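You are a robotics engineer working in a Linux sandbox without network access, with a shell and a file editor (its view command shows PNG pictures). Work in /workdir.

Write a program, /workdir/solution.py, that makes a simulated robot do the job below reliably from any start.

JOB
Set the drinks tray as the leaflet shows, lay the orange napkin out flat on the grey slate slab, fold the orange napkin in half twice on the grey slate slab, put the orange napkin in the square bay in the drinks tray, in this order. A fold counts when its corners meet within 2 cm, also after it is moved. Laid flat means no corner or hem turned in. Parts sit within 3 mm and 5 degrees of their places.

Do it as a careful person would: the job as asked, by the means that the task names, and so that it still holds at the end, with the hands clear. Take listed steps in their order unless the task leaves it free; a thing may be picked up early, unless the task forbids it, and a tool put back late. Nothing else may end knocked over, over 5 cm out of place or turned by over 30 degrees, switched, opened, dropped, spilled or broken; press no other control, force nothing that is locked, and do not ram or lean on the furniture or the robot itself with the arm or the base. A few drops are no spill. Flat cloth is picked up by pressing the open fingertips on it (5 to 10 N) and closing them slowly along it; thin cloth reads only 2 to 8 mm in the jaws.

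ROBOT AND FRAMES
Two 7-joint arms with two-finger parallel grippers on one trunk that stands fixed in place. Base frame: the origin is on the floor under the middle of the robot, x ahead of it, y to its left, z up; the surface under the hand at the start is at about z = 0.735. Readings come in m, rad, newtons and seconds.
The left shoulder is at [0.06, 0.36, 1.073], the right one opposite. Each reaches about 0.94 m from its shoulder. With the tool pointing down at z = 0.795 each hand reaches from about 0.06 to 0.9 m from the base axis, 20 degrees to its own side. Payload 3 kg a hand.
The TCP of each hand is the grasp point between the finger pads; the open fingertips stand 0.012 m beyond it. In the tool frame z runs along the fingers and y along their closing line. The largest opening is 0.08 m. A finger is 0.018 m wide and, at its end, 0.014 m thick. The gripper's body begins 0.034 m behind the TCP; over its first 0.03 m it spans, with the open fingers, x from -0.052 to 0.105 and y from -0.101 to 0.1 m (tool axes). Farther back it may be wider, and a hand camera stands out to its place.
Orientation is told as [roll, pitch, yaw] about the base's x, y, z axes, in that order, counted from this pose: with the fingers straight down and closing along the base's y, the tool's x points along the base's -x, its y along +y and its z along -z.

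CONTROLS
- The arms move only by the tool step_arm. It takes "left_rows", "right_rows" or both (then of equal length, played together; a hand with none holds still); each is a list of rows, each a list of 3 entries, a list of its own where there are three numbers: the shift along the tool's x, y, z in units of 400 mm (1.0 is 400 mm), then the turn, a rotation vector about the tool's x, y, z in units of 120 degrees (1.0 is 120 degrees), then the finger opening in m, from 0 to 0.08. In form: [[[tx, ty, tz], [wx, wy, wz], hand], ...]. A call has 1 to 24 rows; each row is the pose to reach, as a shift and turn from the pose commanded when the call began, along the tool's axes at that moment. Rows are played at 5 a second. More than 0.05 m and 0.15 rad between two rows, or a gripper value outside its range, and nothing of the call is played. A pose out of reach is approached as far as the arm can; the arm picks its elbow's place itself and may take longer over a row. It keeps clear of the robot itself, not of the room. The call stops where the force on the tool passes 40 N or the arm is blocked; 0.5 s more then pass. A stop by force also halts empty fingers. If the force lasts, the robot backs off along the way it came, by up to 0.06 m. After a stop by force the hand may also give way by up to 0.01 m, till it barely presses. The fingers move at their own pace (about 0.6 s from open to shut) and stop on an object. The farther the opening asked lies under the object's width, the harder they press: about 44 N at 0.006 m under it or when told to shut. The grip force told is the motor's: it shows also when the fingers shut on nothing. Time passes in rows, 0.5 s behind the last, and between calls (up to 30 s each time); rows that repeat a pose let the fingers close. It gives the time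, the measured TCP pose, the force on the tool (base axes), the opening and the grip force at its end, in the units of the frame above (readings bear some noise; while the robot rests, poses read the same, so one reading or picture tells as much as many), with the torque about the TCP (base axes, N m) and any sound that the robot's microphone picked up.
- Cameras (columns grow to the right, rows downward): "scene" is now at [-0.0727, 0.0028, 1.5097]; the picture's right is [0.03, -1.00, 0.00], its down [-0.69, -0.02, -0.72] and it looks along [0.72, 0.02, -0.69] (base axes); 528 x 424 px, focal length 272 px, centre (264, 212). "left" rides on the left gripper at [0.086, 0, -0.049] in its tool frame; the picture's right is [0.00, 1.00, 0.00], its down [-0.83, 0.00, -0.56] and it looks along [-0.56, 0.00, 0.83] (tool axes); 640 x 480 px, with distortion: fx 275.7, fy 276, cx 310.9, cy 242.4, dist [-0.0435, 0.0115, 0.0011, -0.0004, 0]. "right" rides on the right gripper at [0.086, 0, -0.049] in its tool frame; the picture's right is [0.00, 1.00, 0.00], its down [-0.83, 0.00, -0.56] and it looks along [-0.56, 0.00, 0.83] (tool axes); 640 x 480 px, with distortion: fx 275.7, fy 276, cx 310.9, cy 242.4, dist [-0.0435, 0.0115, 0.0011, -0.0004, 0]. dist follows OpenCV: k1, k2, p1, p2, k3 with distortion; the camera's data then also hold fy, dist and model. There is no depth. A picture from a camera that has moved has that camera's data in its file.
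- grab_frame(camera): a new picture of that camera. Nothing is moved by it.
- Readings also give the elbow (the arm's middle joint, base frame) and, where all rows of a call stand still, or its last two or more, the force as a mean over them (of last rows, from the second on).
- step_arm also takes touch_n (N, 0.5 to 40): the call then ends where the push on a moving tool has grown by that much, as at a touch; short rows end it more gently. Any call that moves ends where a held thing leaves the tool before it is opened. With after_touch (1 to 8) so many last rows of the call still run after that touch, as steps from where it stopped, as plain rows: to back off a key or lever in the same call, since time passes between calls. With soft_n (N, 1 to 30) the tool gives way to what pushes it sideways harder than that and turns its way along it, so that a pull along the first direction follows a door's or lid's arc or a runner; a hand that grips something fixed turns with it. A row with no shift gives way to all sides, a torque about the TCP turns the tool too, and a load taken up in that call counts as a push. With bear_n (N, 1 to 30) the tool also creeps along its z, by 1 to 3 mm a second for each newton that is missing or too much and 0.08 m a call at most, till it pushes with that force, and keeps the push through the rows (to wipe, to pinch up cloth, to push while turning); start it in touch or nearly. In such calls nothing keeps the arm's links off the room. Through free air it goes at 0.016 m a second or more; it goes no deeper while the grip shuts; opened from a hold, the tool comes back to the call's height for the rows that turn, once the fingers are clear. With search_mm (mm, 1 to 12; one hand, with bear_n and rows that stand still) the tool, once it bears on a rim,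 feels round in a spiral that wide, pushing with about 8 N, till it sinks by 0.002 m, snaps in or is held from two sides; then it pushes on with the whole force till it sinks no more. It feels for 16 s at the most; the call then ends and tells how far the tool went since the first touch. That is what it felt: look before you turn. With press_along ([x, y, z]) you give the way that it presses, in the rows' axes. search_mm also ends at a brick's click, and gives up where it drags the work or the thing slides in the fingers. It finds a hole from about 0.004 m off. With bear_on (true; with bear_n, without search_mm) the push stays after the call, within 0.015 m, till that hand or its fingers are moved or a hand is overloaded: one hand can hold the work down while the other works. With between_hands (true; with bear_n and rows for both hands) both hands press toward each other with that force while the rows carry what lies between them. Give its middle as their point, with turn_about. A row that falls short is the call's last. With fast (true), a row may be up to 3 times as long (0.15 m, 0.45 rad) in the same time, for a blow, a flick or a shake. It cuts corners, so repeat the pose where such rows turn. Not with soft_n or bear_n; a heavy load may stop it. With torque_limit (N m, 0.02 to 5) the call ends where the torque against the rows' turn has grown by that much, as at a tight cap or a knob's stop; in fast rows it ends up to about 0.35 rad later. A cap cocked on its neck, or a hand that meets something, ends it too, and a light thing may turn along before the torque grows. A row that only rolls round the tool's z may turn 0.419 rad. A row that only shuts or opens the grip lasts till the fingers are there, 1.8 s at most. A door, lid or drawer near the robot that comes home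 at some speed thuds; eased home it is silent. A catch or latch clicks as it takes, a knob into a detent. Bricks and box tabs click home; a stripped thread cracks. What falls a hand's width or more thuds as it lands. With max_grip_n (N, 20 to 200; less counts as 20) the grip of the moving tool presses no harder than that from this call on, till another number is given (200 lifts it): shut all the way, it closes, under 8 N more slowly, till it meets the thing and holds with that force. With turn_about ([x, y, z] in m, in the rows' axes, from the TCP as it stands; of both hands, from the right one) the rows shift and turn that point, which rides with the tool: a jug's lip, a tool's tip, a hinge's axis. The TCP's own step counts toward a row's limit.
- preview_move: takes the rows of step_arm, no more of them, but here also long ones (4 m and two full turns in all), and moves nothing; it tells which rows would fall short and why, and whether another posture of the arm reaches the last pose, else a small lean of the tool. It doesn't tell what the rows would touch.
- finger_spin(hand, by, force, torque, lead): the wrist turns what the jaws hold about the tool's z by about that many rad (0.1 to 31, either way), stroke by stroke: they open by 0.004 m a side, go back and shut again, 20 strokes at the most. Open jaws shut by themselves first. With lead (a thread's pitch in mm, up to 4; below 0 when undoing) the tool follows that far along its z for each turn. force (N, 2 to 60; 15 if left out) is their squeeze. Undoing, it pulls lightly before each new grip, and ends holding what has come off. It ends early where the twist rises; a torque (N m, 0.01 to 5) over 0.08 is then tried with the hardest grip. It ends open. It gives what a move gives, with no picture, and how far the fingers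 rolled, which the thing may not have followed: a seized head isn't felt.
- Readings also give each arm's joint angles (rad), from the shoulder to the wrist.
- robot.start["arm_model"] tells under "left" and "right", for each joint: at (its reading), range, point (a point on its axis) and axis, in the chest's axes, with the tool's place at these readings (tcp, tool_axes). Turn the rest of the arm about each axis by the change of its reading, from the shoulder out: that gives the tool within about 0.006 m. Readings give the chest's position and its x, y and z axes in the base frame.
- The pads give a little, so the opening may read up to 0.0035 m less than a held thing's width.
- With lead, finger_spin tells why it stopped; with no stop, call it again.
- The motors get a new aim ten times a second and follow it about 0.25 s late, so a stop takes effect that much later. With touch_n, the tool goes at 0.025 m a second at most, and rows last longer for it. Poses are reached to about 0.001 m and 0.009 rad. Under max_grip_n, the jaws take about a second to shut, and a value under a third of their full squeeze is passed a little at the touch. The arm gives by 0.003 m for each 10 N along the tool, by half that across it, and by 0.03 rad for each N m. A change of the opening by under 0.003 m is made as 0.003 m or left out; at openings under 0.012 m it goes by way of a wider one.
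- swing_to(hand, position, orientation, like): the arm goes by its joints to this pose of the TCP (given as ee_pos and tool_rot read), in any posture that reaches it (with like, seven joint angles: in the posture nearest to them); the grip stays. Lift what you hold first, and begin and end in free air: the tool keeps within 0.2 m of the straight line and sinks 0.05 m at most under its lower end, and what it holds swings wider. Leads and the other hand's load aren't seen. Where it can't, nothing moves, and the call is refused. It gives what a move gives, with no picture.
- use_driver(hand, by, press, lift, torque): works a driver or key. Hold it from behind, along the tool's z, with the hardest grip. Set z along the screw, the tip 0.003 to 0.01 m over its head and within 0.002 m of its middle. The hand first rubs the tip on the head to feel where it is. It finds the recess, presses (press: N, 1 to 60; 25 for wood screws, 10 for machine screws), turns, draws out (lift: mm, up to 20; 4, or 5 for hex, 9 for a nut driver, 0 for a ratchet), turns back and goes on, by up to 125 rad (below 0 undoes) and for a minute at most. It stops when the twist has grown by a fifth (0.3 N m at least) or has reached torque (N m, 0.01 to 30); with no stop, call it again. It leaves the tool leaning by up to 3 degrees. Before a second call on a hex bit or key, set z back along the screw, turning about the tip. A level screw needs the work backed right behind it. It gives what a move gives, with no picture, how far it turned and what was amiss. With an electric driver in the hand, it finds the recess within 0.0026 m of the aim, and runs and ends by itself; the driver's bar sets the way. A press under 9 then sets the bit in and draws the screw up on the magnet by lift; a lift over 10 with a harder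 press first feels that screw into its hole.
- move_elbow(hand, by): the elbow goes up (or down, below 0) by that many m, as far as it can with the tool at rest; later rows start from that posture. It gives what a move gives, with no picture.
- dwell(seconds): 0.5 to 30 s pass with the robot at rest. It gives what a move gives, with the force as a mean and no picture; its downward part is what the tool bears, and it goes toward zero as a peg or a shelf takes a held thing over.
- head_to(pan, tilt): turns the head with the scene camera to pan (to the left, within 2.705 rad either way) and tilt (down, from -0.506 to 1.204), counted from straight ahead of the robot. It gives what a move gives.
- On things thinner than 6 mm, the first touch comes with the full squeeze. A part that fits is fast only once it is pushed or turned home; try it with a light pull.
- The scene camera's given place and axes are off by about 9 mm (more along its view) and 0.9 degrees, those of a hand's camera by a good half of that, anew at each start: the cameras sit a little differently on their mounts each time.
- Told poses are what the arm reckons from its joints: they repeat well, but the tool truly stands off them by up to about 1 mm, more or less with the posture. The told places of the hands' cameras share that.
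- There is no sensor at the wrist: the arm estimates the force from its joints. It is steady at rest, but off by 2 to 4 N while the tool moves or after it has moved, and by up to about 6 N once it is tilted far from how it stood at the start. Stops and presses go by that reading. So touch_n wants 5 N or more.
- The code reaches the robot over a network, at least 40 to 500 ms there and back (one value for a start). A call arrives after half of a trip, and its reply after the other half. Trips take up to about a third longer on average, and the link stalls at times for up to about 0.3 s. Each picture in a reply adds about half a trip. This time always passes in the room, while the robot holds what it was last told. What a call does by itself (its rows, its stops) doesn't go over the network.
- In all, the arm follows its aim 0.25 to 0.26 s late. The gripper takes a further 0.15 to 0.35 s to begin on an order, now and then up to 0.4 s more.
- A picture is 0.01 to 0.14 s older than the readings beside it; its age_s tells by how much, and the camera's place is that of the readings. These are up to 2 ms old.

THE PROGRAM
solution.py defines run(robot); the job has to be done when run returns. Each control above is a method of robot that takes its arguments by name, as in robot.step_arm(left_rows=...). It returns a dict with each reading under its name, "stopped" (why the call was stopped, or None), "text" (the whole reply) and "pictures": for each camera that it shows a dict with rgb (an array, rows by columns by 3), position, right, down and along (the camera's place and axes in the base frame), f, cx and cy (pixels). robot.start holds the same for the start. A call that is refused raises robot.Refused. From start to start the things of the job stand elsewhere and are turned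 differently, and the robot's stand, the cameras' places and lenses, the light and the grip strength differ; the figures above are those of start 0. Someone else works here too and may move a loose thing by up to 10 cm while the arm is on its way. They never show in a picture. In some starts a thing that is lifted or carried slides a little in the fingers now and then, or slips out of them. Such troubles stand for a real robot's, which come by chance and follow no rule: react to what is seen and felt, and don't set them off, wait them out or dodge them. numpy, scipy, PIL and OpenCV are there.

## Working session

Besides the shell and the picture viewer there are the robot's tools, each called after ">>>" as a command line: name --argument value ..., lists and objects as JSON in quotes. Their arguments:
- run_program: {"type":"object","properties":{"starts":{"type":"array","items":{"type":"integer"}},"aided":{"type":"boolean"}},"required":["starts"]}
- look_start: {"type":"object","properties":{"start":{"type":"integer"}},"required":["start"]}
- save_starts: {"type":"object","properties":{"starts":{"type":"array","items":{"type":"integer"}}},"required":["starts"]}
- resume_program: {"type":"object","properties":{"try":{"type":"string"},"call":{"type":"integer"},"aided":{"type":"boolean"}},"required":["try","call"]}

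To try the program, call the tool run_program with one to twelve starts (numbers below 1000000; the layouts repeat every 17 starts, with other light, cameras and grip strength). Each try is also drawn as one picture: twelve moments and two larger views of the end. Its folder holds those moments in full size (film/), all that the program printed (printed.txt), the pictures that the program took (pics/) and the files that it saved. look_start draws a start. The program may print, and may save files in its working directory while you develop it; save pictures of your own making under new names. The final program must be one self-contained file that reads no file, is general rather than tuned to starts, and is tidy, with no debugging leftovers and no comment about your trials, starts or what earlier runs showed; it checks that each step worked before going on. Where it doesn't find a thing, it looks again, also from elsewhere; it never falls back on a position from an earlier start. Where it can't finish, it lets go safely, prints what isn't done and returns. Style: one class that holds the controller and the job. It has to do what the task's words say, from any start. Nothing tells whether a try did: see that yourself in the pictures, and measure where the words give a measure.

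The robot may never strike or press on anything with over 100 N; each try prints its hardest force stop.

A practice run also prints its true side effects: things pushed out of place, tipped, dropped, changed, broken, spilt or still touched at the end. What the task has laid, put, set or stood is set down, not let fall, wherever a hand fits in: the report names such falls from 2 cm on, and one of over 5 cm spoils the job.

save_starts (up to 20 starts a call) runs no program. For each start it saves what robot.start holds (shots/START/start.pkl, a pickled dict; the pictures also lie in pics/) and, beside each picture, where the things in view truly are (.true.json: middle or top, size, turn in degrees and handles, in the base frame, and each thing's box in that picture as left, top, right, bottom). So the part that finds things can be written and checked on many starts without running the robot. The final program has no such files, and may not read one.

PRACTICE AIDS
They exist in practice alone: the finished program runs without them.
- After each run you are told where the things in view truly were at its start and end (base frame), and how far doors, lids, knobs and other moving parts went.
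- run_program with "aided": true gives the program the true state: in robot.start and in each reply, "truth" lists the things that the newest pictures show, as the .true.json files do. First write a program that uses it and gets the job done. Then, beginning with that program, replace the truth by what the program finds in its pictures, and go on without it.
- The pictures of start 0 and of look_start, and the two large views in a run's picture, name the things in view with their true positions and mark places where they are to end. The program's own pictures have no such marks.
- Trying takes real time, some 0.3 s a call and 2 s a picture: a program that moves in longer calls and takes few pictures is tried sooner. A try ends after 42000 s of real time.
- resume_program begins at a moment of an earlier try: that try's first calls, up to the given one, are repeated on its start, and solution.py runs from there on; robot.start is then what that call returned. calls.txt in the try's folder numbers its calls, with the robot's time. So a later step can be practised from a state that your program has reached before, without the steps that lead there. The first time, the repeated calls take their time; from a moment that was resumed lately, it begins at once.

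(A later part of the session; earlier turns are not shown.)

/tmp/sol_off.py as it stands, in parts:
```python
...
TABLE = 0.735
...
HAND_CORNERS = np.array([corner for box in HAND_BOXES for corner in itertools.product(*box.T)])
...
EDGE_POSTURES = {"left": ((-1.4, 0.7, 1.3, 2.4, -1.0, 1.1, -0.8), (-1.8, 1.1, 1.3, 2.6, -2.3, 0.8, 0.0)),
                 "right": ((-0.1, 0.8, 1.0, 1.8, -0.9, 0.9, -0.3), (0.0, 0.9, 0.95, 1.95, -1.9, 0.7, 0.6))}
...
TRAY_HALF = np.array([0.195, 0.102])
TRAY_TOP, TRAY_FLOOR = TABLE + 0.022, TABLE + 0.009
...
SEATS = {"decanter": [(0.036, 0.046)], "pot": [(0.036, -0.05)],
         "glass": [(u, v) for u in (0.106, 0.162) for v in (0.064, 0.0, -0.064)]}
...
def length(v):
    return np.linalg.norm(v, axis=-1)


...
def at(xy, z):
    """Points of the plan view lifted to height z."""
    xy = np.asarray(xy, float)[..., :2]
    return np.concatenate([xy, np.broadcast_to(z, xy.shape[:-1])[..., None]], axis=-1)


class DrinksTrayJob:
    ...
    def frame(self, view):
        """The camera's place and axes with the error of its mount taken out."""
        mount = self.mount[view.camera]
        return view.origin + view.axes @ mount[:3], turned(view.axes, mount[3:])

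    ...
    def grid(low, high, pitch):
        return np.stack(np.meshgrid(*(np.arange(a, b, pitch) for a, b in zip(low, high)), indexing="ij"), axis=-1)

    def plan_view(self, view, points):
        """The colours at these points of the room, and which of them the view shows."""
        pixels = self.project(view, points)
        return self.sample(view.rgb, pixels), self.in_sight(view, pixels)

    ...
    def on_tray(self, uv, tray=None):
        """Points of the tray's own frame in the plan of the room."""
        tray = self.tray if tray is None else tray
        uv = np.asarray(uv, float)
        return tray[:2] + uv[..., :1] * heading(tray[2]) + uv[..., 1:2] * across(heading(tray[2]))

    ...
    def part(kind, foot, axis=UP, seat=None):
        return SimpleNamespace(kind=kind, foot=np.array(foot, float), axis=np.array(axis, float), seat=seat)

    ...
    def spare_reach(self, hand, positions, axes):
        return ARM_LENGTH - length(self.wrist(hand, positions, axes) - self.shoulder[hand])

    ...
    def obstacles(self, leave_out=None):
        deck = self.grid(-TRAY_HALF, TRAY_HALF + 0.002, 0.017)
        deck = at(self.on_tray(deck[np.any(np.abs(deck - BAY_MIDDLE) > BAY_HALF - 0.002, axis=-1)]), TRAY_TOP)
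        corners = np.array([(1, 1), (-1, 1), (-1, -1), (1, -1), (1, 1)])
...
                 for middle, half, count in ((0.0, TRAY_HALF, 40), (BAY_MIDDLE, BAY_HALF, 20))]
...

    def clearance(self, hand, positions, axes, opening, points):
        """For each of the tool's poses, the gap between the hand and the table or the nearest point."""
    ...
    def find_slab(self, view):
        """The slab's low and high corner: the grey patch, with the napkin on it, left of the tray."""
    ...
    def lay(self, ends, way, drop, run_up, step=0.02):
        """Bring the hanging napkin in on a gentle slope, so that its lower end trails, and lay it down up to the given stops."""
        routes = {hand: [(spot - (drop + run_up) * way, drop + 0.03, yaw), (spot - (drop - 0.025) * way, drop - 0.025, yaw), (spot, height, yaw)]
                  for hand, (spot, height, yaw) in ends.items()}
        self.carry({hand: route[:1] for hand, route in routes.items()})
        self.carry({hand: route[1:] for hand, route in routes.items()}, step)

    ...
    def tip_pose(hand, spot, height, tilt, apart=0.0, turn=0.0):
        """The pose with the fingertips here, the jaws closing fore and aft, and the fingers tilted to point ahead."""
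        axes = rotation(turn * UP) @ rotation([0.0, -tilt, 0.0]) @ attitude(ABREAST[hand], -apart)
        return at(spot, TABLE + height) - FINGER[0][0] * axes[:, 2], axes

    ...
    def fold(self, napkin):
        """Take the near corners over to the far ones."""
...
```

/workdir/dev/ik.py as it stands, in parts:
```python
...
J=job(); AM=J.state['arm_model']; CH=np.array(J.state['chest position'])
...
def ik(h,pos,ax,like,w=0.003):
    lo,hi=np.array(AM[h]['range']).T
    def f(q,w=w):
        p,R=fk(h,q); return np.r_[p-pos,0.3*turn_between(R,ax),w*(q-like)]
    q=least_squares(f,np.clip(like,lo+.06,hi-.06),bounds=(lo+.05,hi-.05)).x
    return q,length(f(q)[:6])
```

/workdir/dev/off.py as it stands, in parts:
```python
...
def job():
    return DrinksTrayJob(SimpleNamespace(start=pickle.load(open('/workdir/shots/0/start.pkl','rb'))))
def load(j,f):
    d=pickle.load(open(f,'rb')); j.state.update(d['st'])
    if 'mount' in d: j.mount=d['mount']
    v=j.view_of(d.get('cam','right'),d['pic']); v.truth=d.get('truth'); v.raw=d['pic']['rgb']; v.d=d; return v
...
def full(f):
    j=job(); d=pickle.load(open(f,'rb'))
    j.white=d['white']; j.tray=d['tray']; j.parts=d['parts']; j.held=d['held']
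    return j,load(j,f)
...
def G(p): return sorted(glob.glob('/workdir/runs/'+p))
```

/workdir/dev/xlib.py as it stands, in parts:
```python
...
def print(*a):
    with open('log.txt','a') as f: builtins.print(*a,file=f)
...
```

```bash
cd /workdir && cat dev/p5_plan.py dev/p2_camera.py
```

```text
    # ------------------------------------------------------ reach and clearance

    def wrist(self, hand, positions, axes):
        """Where the wrist is for these poses of the tool, with the arm as little stretched as can be."""
        along = axes[..., 2]
        flange = positions - WRIST_BACK * along
        home = at(self.shoulder[hand] - flange, 0.0)
        return flange + WRIST_ASIDE * unit(home - np.sum(home * along, axis=-1)[..., None] * along)

    def spare_reach(self, hand, positions, axes):
        return ARM_LENGTH - length(self.wrist(hand, positions, axes) - self.shoulder[hand])

    def within_reach(self, hand, position, axes):
        short = max(0.0, 0.002 - self.spare_reach(hand, position, axes))
        return position + short * unit(at(self.shoulder[hand] - position, 0.0)), axes

    def easy_yaw(self, hand, position):
        """The yaw at which the last joint is in the middle of its range."""
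        return bearing(position - self.shoulder[hand]) - SIDE[hand] * np.pi / 4

    def surface_points(self, part):
        profile = PROFILES[part.kind]
        levels = np.union1d(profile[:, 1], np.arange(0, profile[-1, 1], 0.012))
        circle = heading(np.linspace(0, 2 * np.pi, 16, endpoint=False))
        return self.to_room(part, np.concatenate([at(np.interp(z, profile[:, 1], profile[:, 0]) * circle, z) for z in levels]))

    def obstacles(self, leave_out=None):
        deck = self.grid(-TRAY_HALF, TRAY_HALF + 0.002, 0.017)
        deck = at(self.on_tray(deck[np.any(np.abs(deck - BAY_MIDDLE) > BAY_HALF - 0.002, axis=-1)]), TRAY_TOP)
        corners = np.array([(1, 1), (-1, 1), (-1, -1), (1, -1), (1, 1)])
        walls = [at(self.on_tray(middle + half * np.linspace(corners[:-1], corners[1:], count).reshape(-1, 2)), TRAY_TOP)
                 for middle, half, count in ((0.0, TRAY_HALF, 40), (BAY_MIDDLE, BAY_HALF, 20))]
        return np.concatenate([deck, *walls, self.leaflet, self.heap] + [self.surface_points(p) for p in self.parts if p is not leave_out])

    def clearance(self, hand, positions, axes, opening, points):
        """For each of the tool's poses, the gap between the hand and the table or the nearest point."""
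        points = points[length(points - positions.mean(axis=0)) < 0.33]
        points = np.vstack([points, [[9.0, 9.0, 9.0]]]).astype(np.float32)
        x, y, z = np.moveaxis((points - positions[:, None].astype(np.float32)) @ axes.astype(np.float32), -1, 0)

        def outside(*gaps):
            depth = np.minimum(np.max(gaps, axis=0).min(axis=1), 0)
            return np.sqrt(sum(np.maximum(gap, 0) ** 2 for gap in gaps).min(axis=1)) + depth

        def beyond(value, low, high):
            return np.abs(value - float(low + high) / 2) - float(high - low) / 2

        gaps = [outside(*(beyond(v, a, b) for v, a, b in zip((x, y, z), low, high))) for low, high in HAND_BOXES]
        gaps += [outside(np.hypot(x, y) - radius, beyond(z, low, high)) for radius, low, high in HAND_DRUMS]
        thickness = 0.015 + 0.012 * ramp(-z, 0.008, 0.022)
        gaps.append(1.6 * outside(np.abs(x) - 0.01, np.abs(np.abs(y) - (opening + thickness) / 2) - thickness / 2, beyond(z, -0.035, 0.012)))
        wrist = self.wrist(hand, positions, axes)
        for back in (0.0, 0.08, 0.16):
            joint = wrist + back * unit(self.shoulder[hand] - wrist)
            gaps += [length(points - joint[:, None]).min(axis=1) - 0.075, joint[:, 2] - 0.06 - TABLE]
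        gaps.append(positions[:, 2] + (axes[:, 2] @ HAND_CORNERS.T).min(axis=1) - TABLE)
        return np.min(gaps, axis=0)

    def lean_and_twist(self, hand, position, axes):
        """The tool's lean as a rotation vector, and its yaw counted within the range of the last joint."""
        lean = swing(-UP, axes[..., 2])
        yaw = bearing(-(rotation(-lean) @ axes)[..., 0])
        easy = self.easy_yaw(hand, position)
        return lean, easy + wrap(yaw - easy)

    def sweep(self, hand, start, end, count):
        """Poses from start to end that take the wrist the way round that it can go."""
        (lean0, yaw0), (lean1, yaw1) = self.lean_and_twist(hand, *start), self.lean_and_twist(hand, *end)
        return [self.within_reach(hand, start[0] + (end[0] - start[0]) * s,
                                  rotation(lean0 + (lean1 - lean0) * s) @ attitude(yaw0 + (yaw1 - yaw0) * s))
                for s in np.linspace(0, 1, count)]

    def travel(self, hand, position, axes, opening=None):
        """Rise as little as clears everything on the way, go over and sink to the pose."""
        position, (here, facing) = np.asarray(position, float), self.pose(hand)
        points = self.obstacles()
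        lowest = max(here[2], position[2])
        for height in np.arange(lowest, max(lowest, 1.06) + 0.001, 0.015):
            route = self.sweep(hand, (at(here, height), facing), (at(position, height), axes), 16)
            if all(self.passes(hand, pose, points) for pose in route):
                break
        rise = self.line(self.pose(hand), route[0], self.rows_needed(self.pose(hand), route[0], 0.03), self.opening[hand])
        opening = self.opening[hand] if opening is None else opening
        rows = sum(max(length(b[0] - a[0]) / 0.04, length(turn_between(a[1], b[1])) / 0.13) for a, b in zip(route, route[1:]))
        over = [(*pose, opening) for pose in self.sweep(hand, route[0], route[-1], int(rows) + 2)]
        sink = self.line(route[-1], (position, axes), self.rows_needed(route[-1], (position, axes), 0.025), opening)
        return self.play({hand: rise + over + over[-1:] + sink})

    def passes(self, hand, pose, points):
        if self.held[hand]:
            load = self.surface_points(self.carried(hand, pose))
            centre = load.mean(axis=0)
            under = length((points - centre)[:, :2]) < length((load - centre)[:, :2]).max() + 0.015
            if points[under, 2].max(initial=TABLE) + 0.012 > load[:, 2].min():
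                return False
        return self.clearance(hand, pose[0][None], pose[1][None], 0.07, points)[0] > 0.018

    def swing_arm(self, hand, position, axes, posture=None):
        """Go by the joints to this pose, in the posture nearest to a given one; False if the arm cannot."""
        options = {"like": list(posture)} if posture else {}
        angles = Rotation.from_matrix(axes @ FINGERS_DOWN).as_euler("xyz")
        try:
            self.state.update(self.robot.swing_to(hand=hand, position=position.tolist(), orientation=angles.tolist(), **options))
        except self.robot.Refused:
            return False
        return True

    def park(self, hand):
        """Bring a hand out of the way, and its arm back to an easy posture."""
        rest = np.array([0.38, SIDE[hand] * 0.56, 1.03])
        axes = attitude(self.easy_yaw(hand, rest))
        if length(self.pose(hand)[0] - rest) > 0.02:
            self.travel(hand, rest, axes)
        x, _, z = self.pose(hand)[0]
        if z > TABLE + (0.08 if x < 0.52 else 0.2) and np.abs(np.subtract(self.state[hand + "_joint angles"], REST_POSTURE)).max() > 0.5:
            if not self.swing_arm(hand, rest, axes, REST_POSTURE) and self.swing_arm(hand, rest, axes):
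                self.swing_arm(hand, rest, axes, REST_POSTURE)

    def make_room_for(self, hand):
        self.park(OTHER[hand])
        joints = self.state[hand + "_joint angles"]
        if (abs(joints[2]) > 1.0 or abs(joints[4]) > 2.0) and not self.held[hand] and hand not in self.pinching:
            self.park(hand)

    def inspect(self, point, count=3, distance=0.25):
        """Pictures of a point from sides as different as one hand can get to."""
        hand = "left" if point[1] > 0.03 else "right"
        pitches, yaws = (angles.ravel() for angles in np.meshgrid([0.9, 0.6, 0.3, 0.1, -0.1], YAWS[::2]))
        axes = Rotation.from_euler("yz", np.c_[pitches, yaws]).as_matrix() @ FINGERS_DOWN
        positions, gazes = point - axes @ (EYE + distance * GAZE), axes @ GAZE
        twist = np.abs(self.lean_and_twist(hand, positions, axes)[1] - self.easy_yaw(hand, positions))
        room = self.clearance(hand, positions, axes, 0.08, self.obstacles())
        merit = np.minimum(20 * self.spare_reach(hand, positions, axes), 0) - 10 * (twist > 2.7) - 10 * (room < 0.02) - 0.02 * twist
        self.make_room_for(hand)
        views, apart = [], 2.0 - gazes[:, 2]
        for _ in range(count):
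            best = np.argmax(merit + apart)
            apart = np.minimum(apart, length(gazes - gazes[best]))
            self.travel(hand, positions[best], axes[best], 0.08)
            views.append(self.look(hand))
        return views

    # ----------------------------------------------------------------- cameras

    def look(self, camera):
        return self.view_of(camera, self.robot.grab_frame(camera=camera)["pictures"][camera])

    def view_of(self, camera, picture):
        rgb = cv2.GaussianBlur(np.asarray(picture["rgb"], np.float32), (0, 0), 0.6)
        view = SimpleNamespace(
            camera=camera, rgb=rgb, origin=np.array(picture["position"], float),
            axes=Rotation.from_matrix(np.column_stack([picture[k] for k in ("right", "down", "along")])).as_matrix(),
            focal=np.array([picture["f"], picture.get("fy", picture["f"])]),
            centre=np.array([picture["cx"], picture["cy"]]), dist=np.array(picture.get("dist", np.zeros(5)), float),
            free=np.ones(rgb.shape[:2], np.uint8))
        if camera in HANDS:
            view.tool, view.gap = self.pose(camera), self.width(camera)
            self.mask_fingers(view)
        return view

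    def mask_fingers(self, view):
        """Mark the pixels that the camera's own hand covers."""
        position, axes = view.tool
        view.free[:] = 1
        for side in (-1, 1):
            for low, high in zip(FINGER[:-1], FINGER[1:]):
                corners = np.array([(x * half, side * (view.gap / 2 + y), z) for z, half, inner, outer in (low, high)
                                    for x in (-1, 1) for y in (inner, outer)])
                self.paint(view, view.free, position + corners @ axes.T, 0)
        palm = np.array([(x, y, -0.037) for x in (-0.02, 0.02) for y in np.linspace(-0.04, 0.04, 5)])
        view.free[max(0, int(self.project(view, position + palm @ axes.T)[:, 1].min())):] = 0
        margin = 4 if self.mount[view.camera].any() else 22
        view.free = cv2.erode(view.free, cv2.getStructuringElement(cv2.MORPH_ELLIPSE, (2 * margin + 1,) * 2))

    def paint(self, view, canvas, points, value):
        cv2.fillConvexPoly(canvas, cv2.convexHull(np.round(self.project(view, points)).astype(np.int32)), value)

    def frame(self, view):
        """The camera's place and axes with the error of its mount taken out."""
        mount = self.mount[view.camera]
        return view.origin + view.axes @ mount[:3], turned(view.axes, mount[3:])

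    def project(self, view, points):
        origin, axes = self.frame(view)
        local = (points - origin) @ axes
        depth = np.maximum(local[..., 2], 0.005)
        x, y = local[..., 0] / depth, local[..., 1] / depth
        k1, k2, p1, p2, k3 = view.dist[:5]
        r2 = np.minimum(x * x + y * y, 3.0)
        gain = 1 + r2 * (k1 + r2 * (k2 + r2 * k3)) + np.clip(2 * (p1 * y + p2 * x), -0.02, 0.02)
        return np.stack([x * gain + p2 * r2, y * gain + p1 * r2], axis=-1) * view.focal + view.centre

    @staticmethod
    def sample(image, pixels):
        flat = np.asarray(pixels, np.float32).reshape(-1, 2)
        padded = np.resize(flat, (-(-max(len(flat), 1) // 512), 512, 2))
        values = cv2.remap(image, padded, None, cv2.INTER_LINEAR, borderMode=cv2.BORDER_REPLICATE)
        return values.reshape(-1, *image.shape[2:])[:len(flat)].reshape(pixels.shape[:-1] + image.shape[2:])

    def in_sight(self, view, pixels, free=None):
        size = np.array(view.rgb.shape[1::-1])
        return np.all((pixels > 2) & (pixels < size - 3), axis=-1) & (self.sample(view.free if free is None else free, pixels) > 0)

    @staticmethod
    def grid(low, high, pitch):
        return np.stack(np.meshgrid(*(np.arange(a, b, pitch) for a, b in zip(low, high)), indexing="ij"), axis=-1)

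    def plan_view(self, view, points):
        """The colours at these points of the room, and which of them the view shows."""
        pixels = self.project(view, points)
        return self.sample(view.rgb, pixels), self.in_sight(view, pixels)

    def tones(self, view, rgb=None):
        """Redness, yellowness and lightness, each as a logarithm and counted from the bay's lining."""
        tone = np.log(((view.rgb if rgb is None else rgb) + 14.0) / (self.white[view.camera] + 14.0).astype(np.float32))
        return tone[..., 0] - tone[..., 1], tone[..., 1] - tone[..., 2], np.maximum(tone[..., 0], tone[..., 1])

    def edge_strength(self, view, pixels, normals, offsets, rising=False):
        """How sharply the colour changes along each normal; where rising is set, only getting brighter counts."""
        probes = pixels[:, None] + offsets[:, None] * normals[:, None]
        profile = sum(self.sample(view.rgb, probes + k * across(normals)[:, None]) for k in (-1, 0, 1)) / 3
        slope = 2 * ndimage.gaussian_filter1d(profile, 1.1, axis=1, order=1, mode="nearest")
        return np.where(np.reshape(rising, (-1, 1)), np.maximum(slope.sum(-1), 0) / 3 ** 0.5, length(slope))

    def find_edges(self, view, pixels, normals, reach, rising=False, free=None):
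        """Where the picture's edges cross these normals, and how clear they are (0 to 1)."""
        offsets = np.arange(-reach - 2, reach + 2.01, 0.5)
        strength = self.edge_strength(view, pixels, normals, offsets, rising)[:, 3:-3]
        middle, offsets = strength[:, 1:-1], offsets[4:-4]
        peaks = (middle >= strength[:, :-2]) & (middle > strength[:, 2:])
        best = np.argmax(peaks * middle * np.exp(-0.5 * (offsets / reach) ** 2), axis=1)
        rows = np.arange(len(best))
        before, peak, after = (strength[rows, best + k] for k in range(3))
        shift = offsets[best] + np.clip(0.25 * (after - before) / np.maximum(2 * peak - before - after, 1e-6), -0.5, 0.5)
        seen = np.all([self.in_sight(view, pixels + k * (reach + 1) * normals, free) for k in (-1, 0, 1)], axis=0)
        return pixels + shift[:, None] * normals, seen * peaks[rows, best] * ramp(peak, 3.0, 17.0)
```

```bash
cd /workdir && cat > dev/t_moved.py <<'E'
# when did tray parts move after the tray was set
import pickle,glob,sys,numpy as np
for r in sys.argv[1:]:
    last=[]; fs=sorted(glob.glob(f'/workdir/runs/{r}/*.pkl')); first=min([i for i,f in enumerate(fs) if f.endswith('top.pkl')],default=len(fs))
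    for f in fs[first-6:]:
        for t in pickle.load(open(f,'rb'))['truth'] or []:
            if 'napkin' in t['name'] or 'centre' not in t: continue
            c=np.array(t['centre']); m=[l for l in last if l[0]==t['name'] and np.linalg.norm(l[1]-c)<0.024]
            if not m: last.append([t['name'],c,f]); continue
            m=m[0]
            if np.linalg.norm(c-m[1])>0.0016: print(r,m[2].split('/')[-1],f.split('/')[-1],t['name'],m[1],c,t.get('tilt')); m[1]=c
            m[2]=f
E
python3 dev/t_moved.py 037_start{65,66,67,68,70,74,80,81} | head -12
cat > dev/t_edge.py <<'E'
exec(open('/workdir/dev/off.py').read())
for d in G('03[57]_*'):
    fs=sorted(glob.glob(d+'/*.pkl')); k=[i for i,f in enumerate(fs) if f.endswith('top.pkl')]
    if not k: continue
    j,v=full(fs[k[0]-1]); j.find_slab(v); out=[]
    for f in [fs[k[0]-1]]+[fs[i] for i in k[:1]]:
        v=load(j,f)
        P=j.grid((j.slab[0,0]-0.012,j.slab[0,1]+0.03),(j.slab[0,0]+0.012,j.slab[1,1]-0.03),0.0005)
        c=j.plan_view(v,at(P,TABLE))[0]; g=length(np.diff(ndimage.gaussian_filter(c,(1.5,4,0)),axis=0)); x=P[g.argmax(0),0,0]+0.00025
        out+=[np.median(x),np.median(x[:100]),np.median(x[-100:])]
    print(d[-11:],round(j.slab[0,0]*1e3),np.round(np.array(out)*1e3,1))
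E
python3 dev/t_edge.py | head -20
```

```text
037_start70 131study.pkl 132top.pkl walnut wine decanter [ 0.721 -0.085  0.807] [ 0.723 -0.085  0.807] 0
037_start70 131study.pkl 132top.pkl amber glass stopper [ 0.721 -0.085  0.875] [ 0.723 -0.085  0.875] 1
037_start70 131study.pkl 132top.pkl green liqueur glass [0.833 0.04  0.77 ] [0.836 0.04  0.77 ] 0
037_start70 131study.pkl 132top.pkl green liqueur glass [0.77  0.041 0.77 ] [0.772 0.04  0.77 ] 0
037_start70 131study.pkl 132top.pkl green liqueur glass [ 0.705 -0.014  0.77 ] [ 0.708 -0.014  0.77 ] 0
037_start70 131study.pkl 132top.pkl green liqueur glass [ 0.833 -0.016  0.77 ] [ 0.836 -0.017  0.77 ] 0
037_start70 131study.pkl 132top.pkl green liqueur glass [0.705 0.042 0.77 ] [0.719 0.041 0.772] 49
037_start70 131study.pkl 132top.pkl green liqueur glass [ 0.77  -0.015  0.77 ] [ 0.772 -0.015  0.77 ] 0
037_start70 130mid.pkl 132top.pkl yellow olive pot [ 0.818 -0.085  0.767] [ 0.82  -0.086  0.767] 0
035_start51 542 [540.2 541.2 540.2 540.7 541.2 540.2]
035_start53 542 [539.7 540.2 539.7 539.7 539.7 539.7]
035_start57 542 [540.2 540.2 539.7 540.2 540.2 539.7]
035_start60 542 [540.2 540.2 539.7 539.7 540.2 539.7]
035_start63 544 [541.2 541.2 541.7 541.7 541.7 541.7]
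037_start65 542 [539.7 540.2 539.7 540.2 540.2 540.2]
037_start66 542 [540.2 540.2 540.2 540.2 540.2 540.2]
037_start67 544 [540.7 541.2 540.7 540.7 540.7 540.7]
037_start68 542 [540.7 541.2 540.2 540.2 540.7 540.2]
037_start70 542 [539.2 539.2 539.2 538.7 539.2 538.7]
037_start74 542 [539.7 539.7 539.2 539.7 540.2 539.7]
037_start80 542 [540.2 540.2 540.2 540.2 540.2 540.7]
037_start81 542 [540.2 540.2 540.2 540.2 539.7 540.2]
```

```bash
cd /workdir
cat dev/ik.py; python3 - <<'E'
import json,glob
seen={}
for f in glob.glob('/workdir/shots/*/pics/*scene.true.json'):
    s=int(f.split('/')[3]); T=json.load(open(f)); T=T if isinstance(T,list) else list(T.values())[0] if len(T)==1 else T.get('things',T)
    seen.setdefault(s%17,[(t['centre'][:2],t.get('yaw',t.get('turn'))) for t in T if t['name'].endswith(('drinks tray','slab'))])
for k in sorted(seen): print(k,seen[k])
E
```

```text
exec(open('/workdir/dev/off.py').read())
J=job(); AM=J.state['arm_model']; CH=np.array(J.state['chest position'])
def fk(h,q,links=False):
    m=AM[h]; R=np.eye(3); t=np.zeros(3); P=[]
    for a,p,d in zip(np.array(m['axis']),np.array(m['point']),np.array(q)-m['at']):
        P.append(R@p+t+CH); r=rotation(a*d); t=t+R@(p-r@p); R=R@r
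    out=R@m['tcp']+t+CH, R@np.array(m['tool_axes']).T
    return (*out,np.array(P)) if links else out
def ik(h,pos,ax,like,w=0.003):
    lo,hi=np.array(AM[h]['range']).T
    def f(q,w=w):
        p,R=fk(h,q); return np.r_[p-pos,0.3*turn_between(R,ax),w*(q-like)]
    q=least_squares(f,np.clip(like,lo+.06,hi-.06),bounds=(lo+.05,hi-.05)).x
    return q,length(f(q)[:6])Traceback (most recent call last):
  File "<stdin>", line 5, in <module>
KeyError: 'centre'
```

```bash
cd /workdir && cat > dev/lay.py <<'E'
import json,glob
LAY={}
for f in glob.glob('/workdir/shots/*/pics/*scene.true.json'):
    s=int(f.split('/')[3]); T=json.load(open(f)); T=T if isinstance(T,list) else list(T.values())[0] if len(T)==1 else T.get('things',T)
    LAY.setdefault(s%17,[t for t in T if t['name'].endswith(('drinks tray','slab'))])
E
python3 - <<'E' | cut -c1-420
exec(open('/workdir/dev/lay.py').read())
print(LAY[0])
for k in sorted(LAY): print(k,[(t['name'][-4:],[v for q,v in t.items() if q in('centre','top','top_centre','yaw','turn','yaw_deg')]) for t in LAY[k] if 'bay' not in t['name']])
E
```

```text
[{'name': 'walnut drinks tray', 'centre': [0.782, -0.018, 0.746], 'size': [0.39, 0.204, 0.022], 'yaw': 80.0, 'tilt': 0, 'foot_top_z': [0.735, 0.757], 'box': [219, 176, 322, 225]}, {'name': 'grey slate slab', 'top': [0.72, 0.313, 0.735], 'size': [0.36, 0.335], 'yaw': 0.0}, {'name': 'square bay in the drinks tray', 'top': [0.765, -0.111, 0.743], 'size': [0.182, 0.186], 'yaw': 80.0}]
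0 [('tray', [[0.782, -0.018, 0.746], 80.0]), ('slab', [[0.72, 0.313, 0.735], 0.0])]
1 [('tray', [[0.784, -0.059, 0.746], -89.0]), ('slab', [[0.72, 0.313, 0.735], 0.0])]
2 [('tray', [[0.768, -0.121, 0.746], 89.0]), ('slab', [[0.72, 0.263, 0.735], 0.0])]
3 [('tray', [[0.796, -0.043, 0.746], -87.0]), ('slab', [[0.72, 0.313, 0.735], 0.0])]
4 [('tray', [[0.787, -0.091, 0.746], -95.0]), ('slab', [[0.72, 0.313, 0.735], 0.0])]
5 [('tray', [[0.797, 0.003, 0.746], 90.0]), ('slab', [[0.72, 0.313, 0.735], 0.0])]
6 [('tray', [[0.784, 0.026, 0.746], 84.0])]
7 [('tray', [[0.796, -0.062, 0.746], -95.0])]
8 [('tray', [[0.793, 0.004, 0.746], -88.0]), ('slab', [[0.72, 0.313, 0.735], 0.0])]
9 [('tray', [[0.803, -0.017, 0.746], 87.0]), ('slab', [[0.72, 0.313, 0.735], 0.0])]
10 [('tray', [[0.801, -0.05, 0.746], -91.0]), ('slab', [[0.72, 0.313, 0.735], 0.0])]
11 [('tray', [[0.787, -0.067, 0.746], -94.0]), ('slab', [[0.72, 0.313, 0.735], 0.0])]
12 [('tray', [[0.757, -0.132, 0.746], -91.0]), ('slab', [[0.72, 0.213, 0.735], 0.0])]
13 [('tray', [[0.799, -0.103, 0.746], 92.0]), ('slab', [[0.72, 0.213, 0.735], 0.0])]
14 [('tray', [[0.793, -0.068, 0.746], -86.0]), ('slab', [[0.72, 0.313, 0.735], 0.0])]
15 [('tray', [[0.781, -0.096, 0.746], -87.0]), ('slab', [[0.72, 0.313, 0.735], 0.0])]
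16 [('tray', [[0.787, -0.064, 0.746], -86.0]), ('slab', [[0.72, 0.313, 0.735], 0.0])]
```

```bash
cd /workdir && grep -n "def goals\|def seat\|def part\b\|def part(\|def places\|SEATS" dev/p[3-6]*.py | head; cat > dev/t_room.py <<'E'
exec(open('/workdir/dev/ik.py').read()); exec(open('/workdir/dev/lay.py').read())
def scene(k):
    j=job(); t=LAY[k][0]; j.tray=np.array([*t['centre'][:2],np.radians(t['yaw'])]); y={6:.363,2:.263,7:.263,12:.213,13:.213}.get(k,.313)
    j.slab=np.array([[.54,y-.1675],[.9,y+.1675]]); j.parts=[j.part(kind,at(j.on_tray(np.array(s)),TRAY_FLOOR)) for kind in SEATS for s in SEATS[kind]]
    end=j.on_tray(TRAY_HALF*np.array([(1,1),(1,-1),(-1,1),(-1,-1)]))[:,1].max(); j.stage=np.array([.72,(max(end+.02,j.slab[0,1])+j.slab[1,1])/2])
    b=j.grid((j.slab[0,0],j.slab[1,1]+0.028),j.slab[1]+(0.05,0.2),0.015).reshape(-1,2); j.heap=np.concatenate([at(b,TABLE+0.01),at(b,TABLE+0.03),at(b+(0,0.07),TABLE+0.05)])
    return j
def need(j,h,spot,ap,O):
    T=np.arange(0,0.9,0.04); P,A=map(np.array,zip(*(j.tip_pose(h,spot,0.009+0.015*t,t,ap) for t in T)))
    P[:,2]=np.maximum(P[:,2],TABLE+0.0051-(A[:,2]@HAND_CORNERS.T).min(1)); ok=(j.spare_reach(h,P,A)>0.003)&(j.clearance(h,P,A,0.02,O)>0.005)
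    return '%2d'%round(T[ok.argmax()]*100) if ok.any() else '--'
if __name__=='__main__' and len(sys.argv)<2:
  for k in (0,1,2,5,6,8,9,12):
    j=scene(k); O=j.obstacles()
    print(k,round(j.stage[1]-j.slab[:,1].mean(),3),' | '.join(' '.join(need(j,'right',np.array([.655,y]),a,O)+'/'+need(j,'right',np.array([.685,y]),a,O) for a in (0,.12,.24,.35)) for y in j.slab[:,1].mean()-.117+np.array([-.025,0,.027,.08])))
  for h,ys in (('left',(.21,.33,.5)),('right',(.1,.2,.28))):
    for y in ys:
        for a in (0,.2,.35):
            q=EDGE_POSTURES[h][1]; e=[]
            for x,z in ((.49,.15),(.5,0),(.54,0),(.51,0)): q,r=ik(h,*J.tip_pose(h,(x,y),z,.65,a),np.array(q)); e.append(r)
            print(h,y,a,np.round(q,1),round(max(e)*1e3,1),end=' ;')
        print()
  print(np.round(AM['left']['range'],2).tolist())
E
python3 dev/t_room.py
```

```text
dev/p3_trayvision.py:57:        for kind, seats in ({} if bay_only else SEATS).items():
dev/p4_partvision.py:4:    def part(kind, foot, axis=UP, seat=None):
dev/p6_tray.py:307:    def goals(self):
dev/p6_tray.py:312:                goals.append(self.part(kind, at(self.on_tray(SEATS[base][0]), TRAY_FLOOR + rise), seat=SEATS[base][0]))
dev/p6_tray.py:313:        far_first = sorted(SEATS["glass"], key=lambda seat: seat[0] / 2 - self.on_tray(seat)[0])
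dev/p6_tray.py:319:    def seat_part(self, goal):
0 0.033 16/40 20/44 20/48 24/48 | 16/32 16/24 20/28 24/36 | 32/52 16/36  8/24  0/20 | 76/-- 56/84 44/68 32/56
1 0.006  4/20  0/ 8  0/ 0 12/44 | 16/32  4/20  0/12 12/44 | 32/52 16/36  8/24 16/44 | 76/-- 56/84 44/68 32/56
2 0.0  0/16  0/48  0/64 20/76 |  0/16  0/52  0/60 20/68 |  4/20  0/52  0/64 20/76 | 32/52 20/40  8/28  0/16
5 0.036 20/56 20/56 20/52 24/52 | 16/56 20/56 24/52 28/52 | 32/52 16/36  8/24 20/28 | 76/-- 56/84 44/68 32/56
6 0.028 28/52 20/52 24/52 28/52 | 48/68 32/56 20/40 24/36 | 72/-- 56/80 40/64 28/56 | --/-- --/-- --/-- --/--
8 0.038  4/56  0/56  0/52  0/52 | 16/56  4/56  0/52  0/52 | 32/52 16/36  8/24  0/28 | 76/-- 56/84 44/68 32/56
9 0.029 16/40 20/44 24/48 24/48 | 16/32 12/20 20/32 24/40 | 32/52 16/36  8/24  0/16 | 76/-- 56/84 44/68 32/56
12 0.02 56/76 56/76 52/72 52/72 |  0/ 0  0/ 0  0/ 0 24/56 |  0/ 0  0/ 0  0/ 0 32/56 |  4/20  0/12  0/ 0 28/56
left 0.21 0 [-1.1  1.3  1.1  2.5 -2.5  1.1  0.2] 0.0 ;left 0.21 0.2 [-1.2  1.4  1.   2.5 -2.7  0.8  0.1] 0.0 ;left 0.21 0.35 [-1.3  1.5  1.   2.5 -2.7  0.7 -0. ] 0.0 ;
left 0.33 0 [-1.5  1.3  1.   2.6 -2.6  0.9 -0. ] 0.0 ;left 0.33 0.2 [-1.6  1.4  1.   2.5 -2.6  0.6 -0.2] 0.0 ;left 0.33 0.35 [-1.6  1.4  1.   2.4 -2.5  0.4 -0.4] 0.1 ;
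left 0.5 0 [-1.8  1.3  1.   2.4 -2.5  0.5 -0.4] 0.1 ;left 0.5 0.2 [-2.   1.5  1.   2.4 -2.2  0.5 -1. ] 0.1 ;left 0.5 0.35 [-2.1  1.6  1.   2.4 -1.9  0.5 -1.4] 0.1 ;
right 0.1 0 [ 0.1  1.   0.8  1.9 -1.9  1.   0.6] 0.0 ;right 0.1 0.2 [ 0.   1.   0.8  2.  -2.2  0.8  0.7] 0.0 ;right 0.1 0.35 [-0.1  1.1  0.8  2.  -2.4  0.7  0.8] 0.0 ;
right 0.2 0 [ 0.3  1.2  0.8  1.6 -1.8  1.   0.5] 0.0 ;right 0.2 0.2 [ 0.2  1.2  0.8  1.7 -2.   0.8  0.6] 0.0 ;right 0.2 0.35 [ 0.2  1.2  0.8  1.7 -2.2  0.7  0.6] 0.0 ;
right 0.28 0 [ 0.5  1.3  0.8  1.2 -1.8  1.1  0.3] 0.1 ;right 0.28 0.2 [ 0.4  1.3  0.8  1.4 -1.9  0.9  0.4] 0.0 ;right 0.28 0.35 [ 0.4  1.3  0.8  1.4 -2.1  0.7  0.5] 0.0 ;
[[-2.86, 2.86], [-1.73, 1.73], [-2.86, 2.86], [0.1, 3.04], [-2.86, 2.86], [-0.58, 3.12], [-3.65, 2.08]]
```

```bash
cd /workdir && python3 - <<'E'
exec(open('/workdir/dev/off.py').read())
for f in G('037_start81/128*')+G('037_start80/125*')+G('037_start65/138*'):
    j,v=full(f); y=v.tool[0][1]
    P=np.array([[(0.5105,y+d,TABLE-t) for d in np.linspace(.05,.08,20)] for t in np.arange(-.01,.07,.0005)])
    c=j.plan_view(v,P)[0].mean(1); g=length(np.diff(c,axis=0)); k=np.flatnonzero((g==ndimage.maximum_filter1d(g,15))&(g>0.4))
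    print(j.frame(v)[0],[(round(-10+.5*i,1),round(float(g[i]),1)) for i in k])
E
grep -h -B3 "^NOTE \[.*\] 0\.0" runs/03[57]*/log.txt | grep -E "^(C|NOTE)" | sed -E 's/\[\[.*gaps//' | paste - - | sed -E 's/(0\.[0-9]{4})[0-9]+/\1/; s/ +/ /g' | head -30
```

```text
[0.4726 0.322  0.7906] [(np.float64(-6.5), 12.2), (np.float64(10.0), 0.6), (np.float64(14.0), 0.6), (np.float64(25.5), 26.6), (np.float64(38.0), 3.8), (np.float64(44.0), 2.8), (np.float64(52.5), 11.6), (np.float64(63.0), 2.2), (np.float64(69.0), 2.6)]
[0.4657 0.3062 0.7927] [(np.float64(-4.5), 15.5), (np.float64(7.0), 1.2), (np.float64(14.0), 0.8), (np.float64(26.5), 33.4), (np.float64(41.5), 2.0), (np.float64(51.5), 2.7), (np.float64(56.5), 2.6), (np.float64(67.0), 11.3)]
[0.4636 0.3993 0.794 ] [(np.float64(-6.5), 15.6), (np.float64(2.5), 4.9), (np.float64(15.0), 0.8), (np.float64(27.0), 26.6), (np.float64(36.0), 2.3), (np.float64(43.0), 3.0), (np.float64(60.0), 3.2), (np.float64(68.5), 2.9)]
C 141 [ 15 16 257 259 262 263]	NOTE [ 0.0029 -0.0063 -0.0005 0.007 ] 0.0066
C 149 [12 12 13 20 22 30]	NOTE [ 0.0085 -0.0083 0. 0.0026] 0.0207
C 193 [ 18 22 257 260 261 266]	NOTE [ 0. -0.0032 -0.0003 0.0016] 0.0078
C 201 [ 8 10 14 30 32 32]	NOTE [-0.0034 0.0009 0.0019 0.0061] 0.0065
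C bay [ 6 8 12 28 30 32]	NOTE [-0.0007 0.0031 -0.0056 -0.0014] 0.0061
C 106 [ 5 14 256 261 265 270]	NOTE [ 0.0002 0.0025 -0.0045 0.0164] 0.0053
C 101 [ 5 9 255 259 260 264]	NOTE [ 0.0062 -0.0039 0.0012 0.0073] 0.0060
C 109 [ 5 6 8 9 10 11]	NOTE [0.0038 0.0028 0.006 0.0055] 0.0046
C 118 [ 2 9 258 259 259 261]	NOTE [-0.0015 0.0004 0.0025 0.0052] 0.0052
C 126 [2 3 3 6 7 8]	NOTE [-0.0013 0.003 0.0007 0.0027] 0.0033
C bay [1 2 2 7 7 8]	NOTE [-0. 0.001 -0.0019 -0.0028] 0.0029
C 134 [ 3 19 261 262 263 264]	NOTE [0.0017 0.0009 0.0037 0.0127] 0.0047
C 142 [ 3 9 12 12 13 15]	NOTE [-0.0023 0.0067 0.0028 0.0049] 0.0035
C bay [ 4 9 11 12 13 15]	NOTE [ 0.0012 0.0028 -0.0073 0.0028] 0.0062
C 121 [ 4 11 260 260 260 260]	NOTE [-0.003 0.0004 0.0028 0.0109] 0.0041
C 129 [ 5 6 9 11 11 13]	NOTE [-0.0009 0.0037 0.0006 0.0033] 0.0051
C bay [ 6 7 9 9 11 12]	NOTE [-0.0037 0.0009 0.0008 -0.0039] 0.0090
C 171 [ 15 16 236 246 247 258]	NOTE [ 0.0009 -0.0141 0.0068 0.0089] 0.0118
C 179 [ 8 12 17 18 19 25]	NOTE [-0.0036 0.0047 -0.0051 0.0085] 0.0085
C bay [ 7 8 12 15 18 20]	NOTE [-0.0031 0.0068 -0.0052 -0.0018] 0.0063
C 151 [ 5 28 237 239 263 265]	NOTE [-0.0084 -0.0015 0.0025 0.0113] 0.0092
C 124 [ 10 11 260 263 263 265]	NOTE [-0.005 0.0002 0.0027 0.0128] 0.0051
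C 132 [ 6 6 7 7 11 12]	NOTE [-0.0044 0.0082 -0.0008 0.005 ] 0.0070
C bay [ 7 9 9 11 12 13]	NOTE [ 0.0011 0.0031 -0.0058 0.0049] 0.0060
C 121 [ 3 9 253 255 257 259]	NOTE [ 0.0011 -0.0041 0.002 0.0092] 0.0043
C 129 [ 2 8 9 9 11 17]	NOTE [-0.0059 -0.0021 0.0087 0.0046] 0.0087
C bay [ 2 5 8 13 14 18]	NOTE [ 0.014 0.003 -0.0022 -0.0112] 0.0078
C 124 [ 1 11 262 262 263 263]	NOTE [-0.0026 0.002 -0.0007 0.0093] 0.0035
C 132 [ 2 7 8 17 17 24]	NOTE [-0.0004 0.0028 -0.001 0.0045] 0.0117
C bay [ 5 7 11 13 16 24]	NOTE [-0.0096 0.0049 -0.0036 0.0007] 0.0103
```

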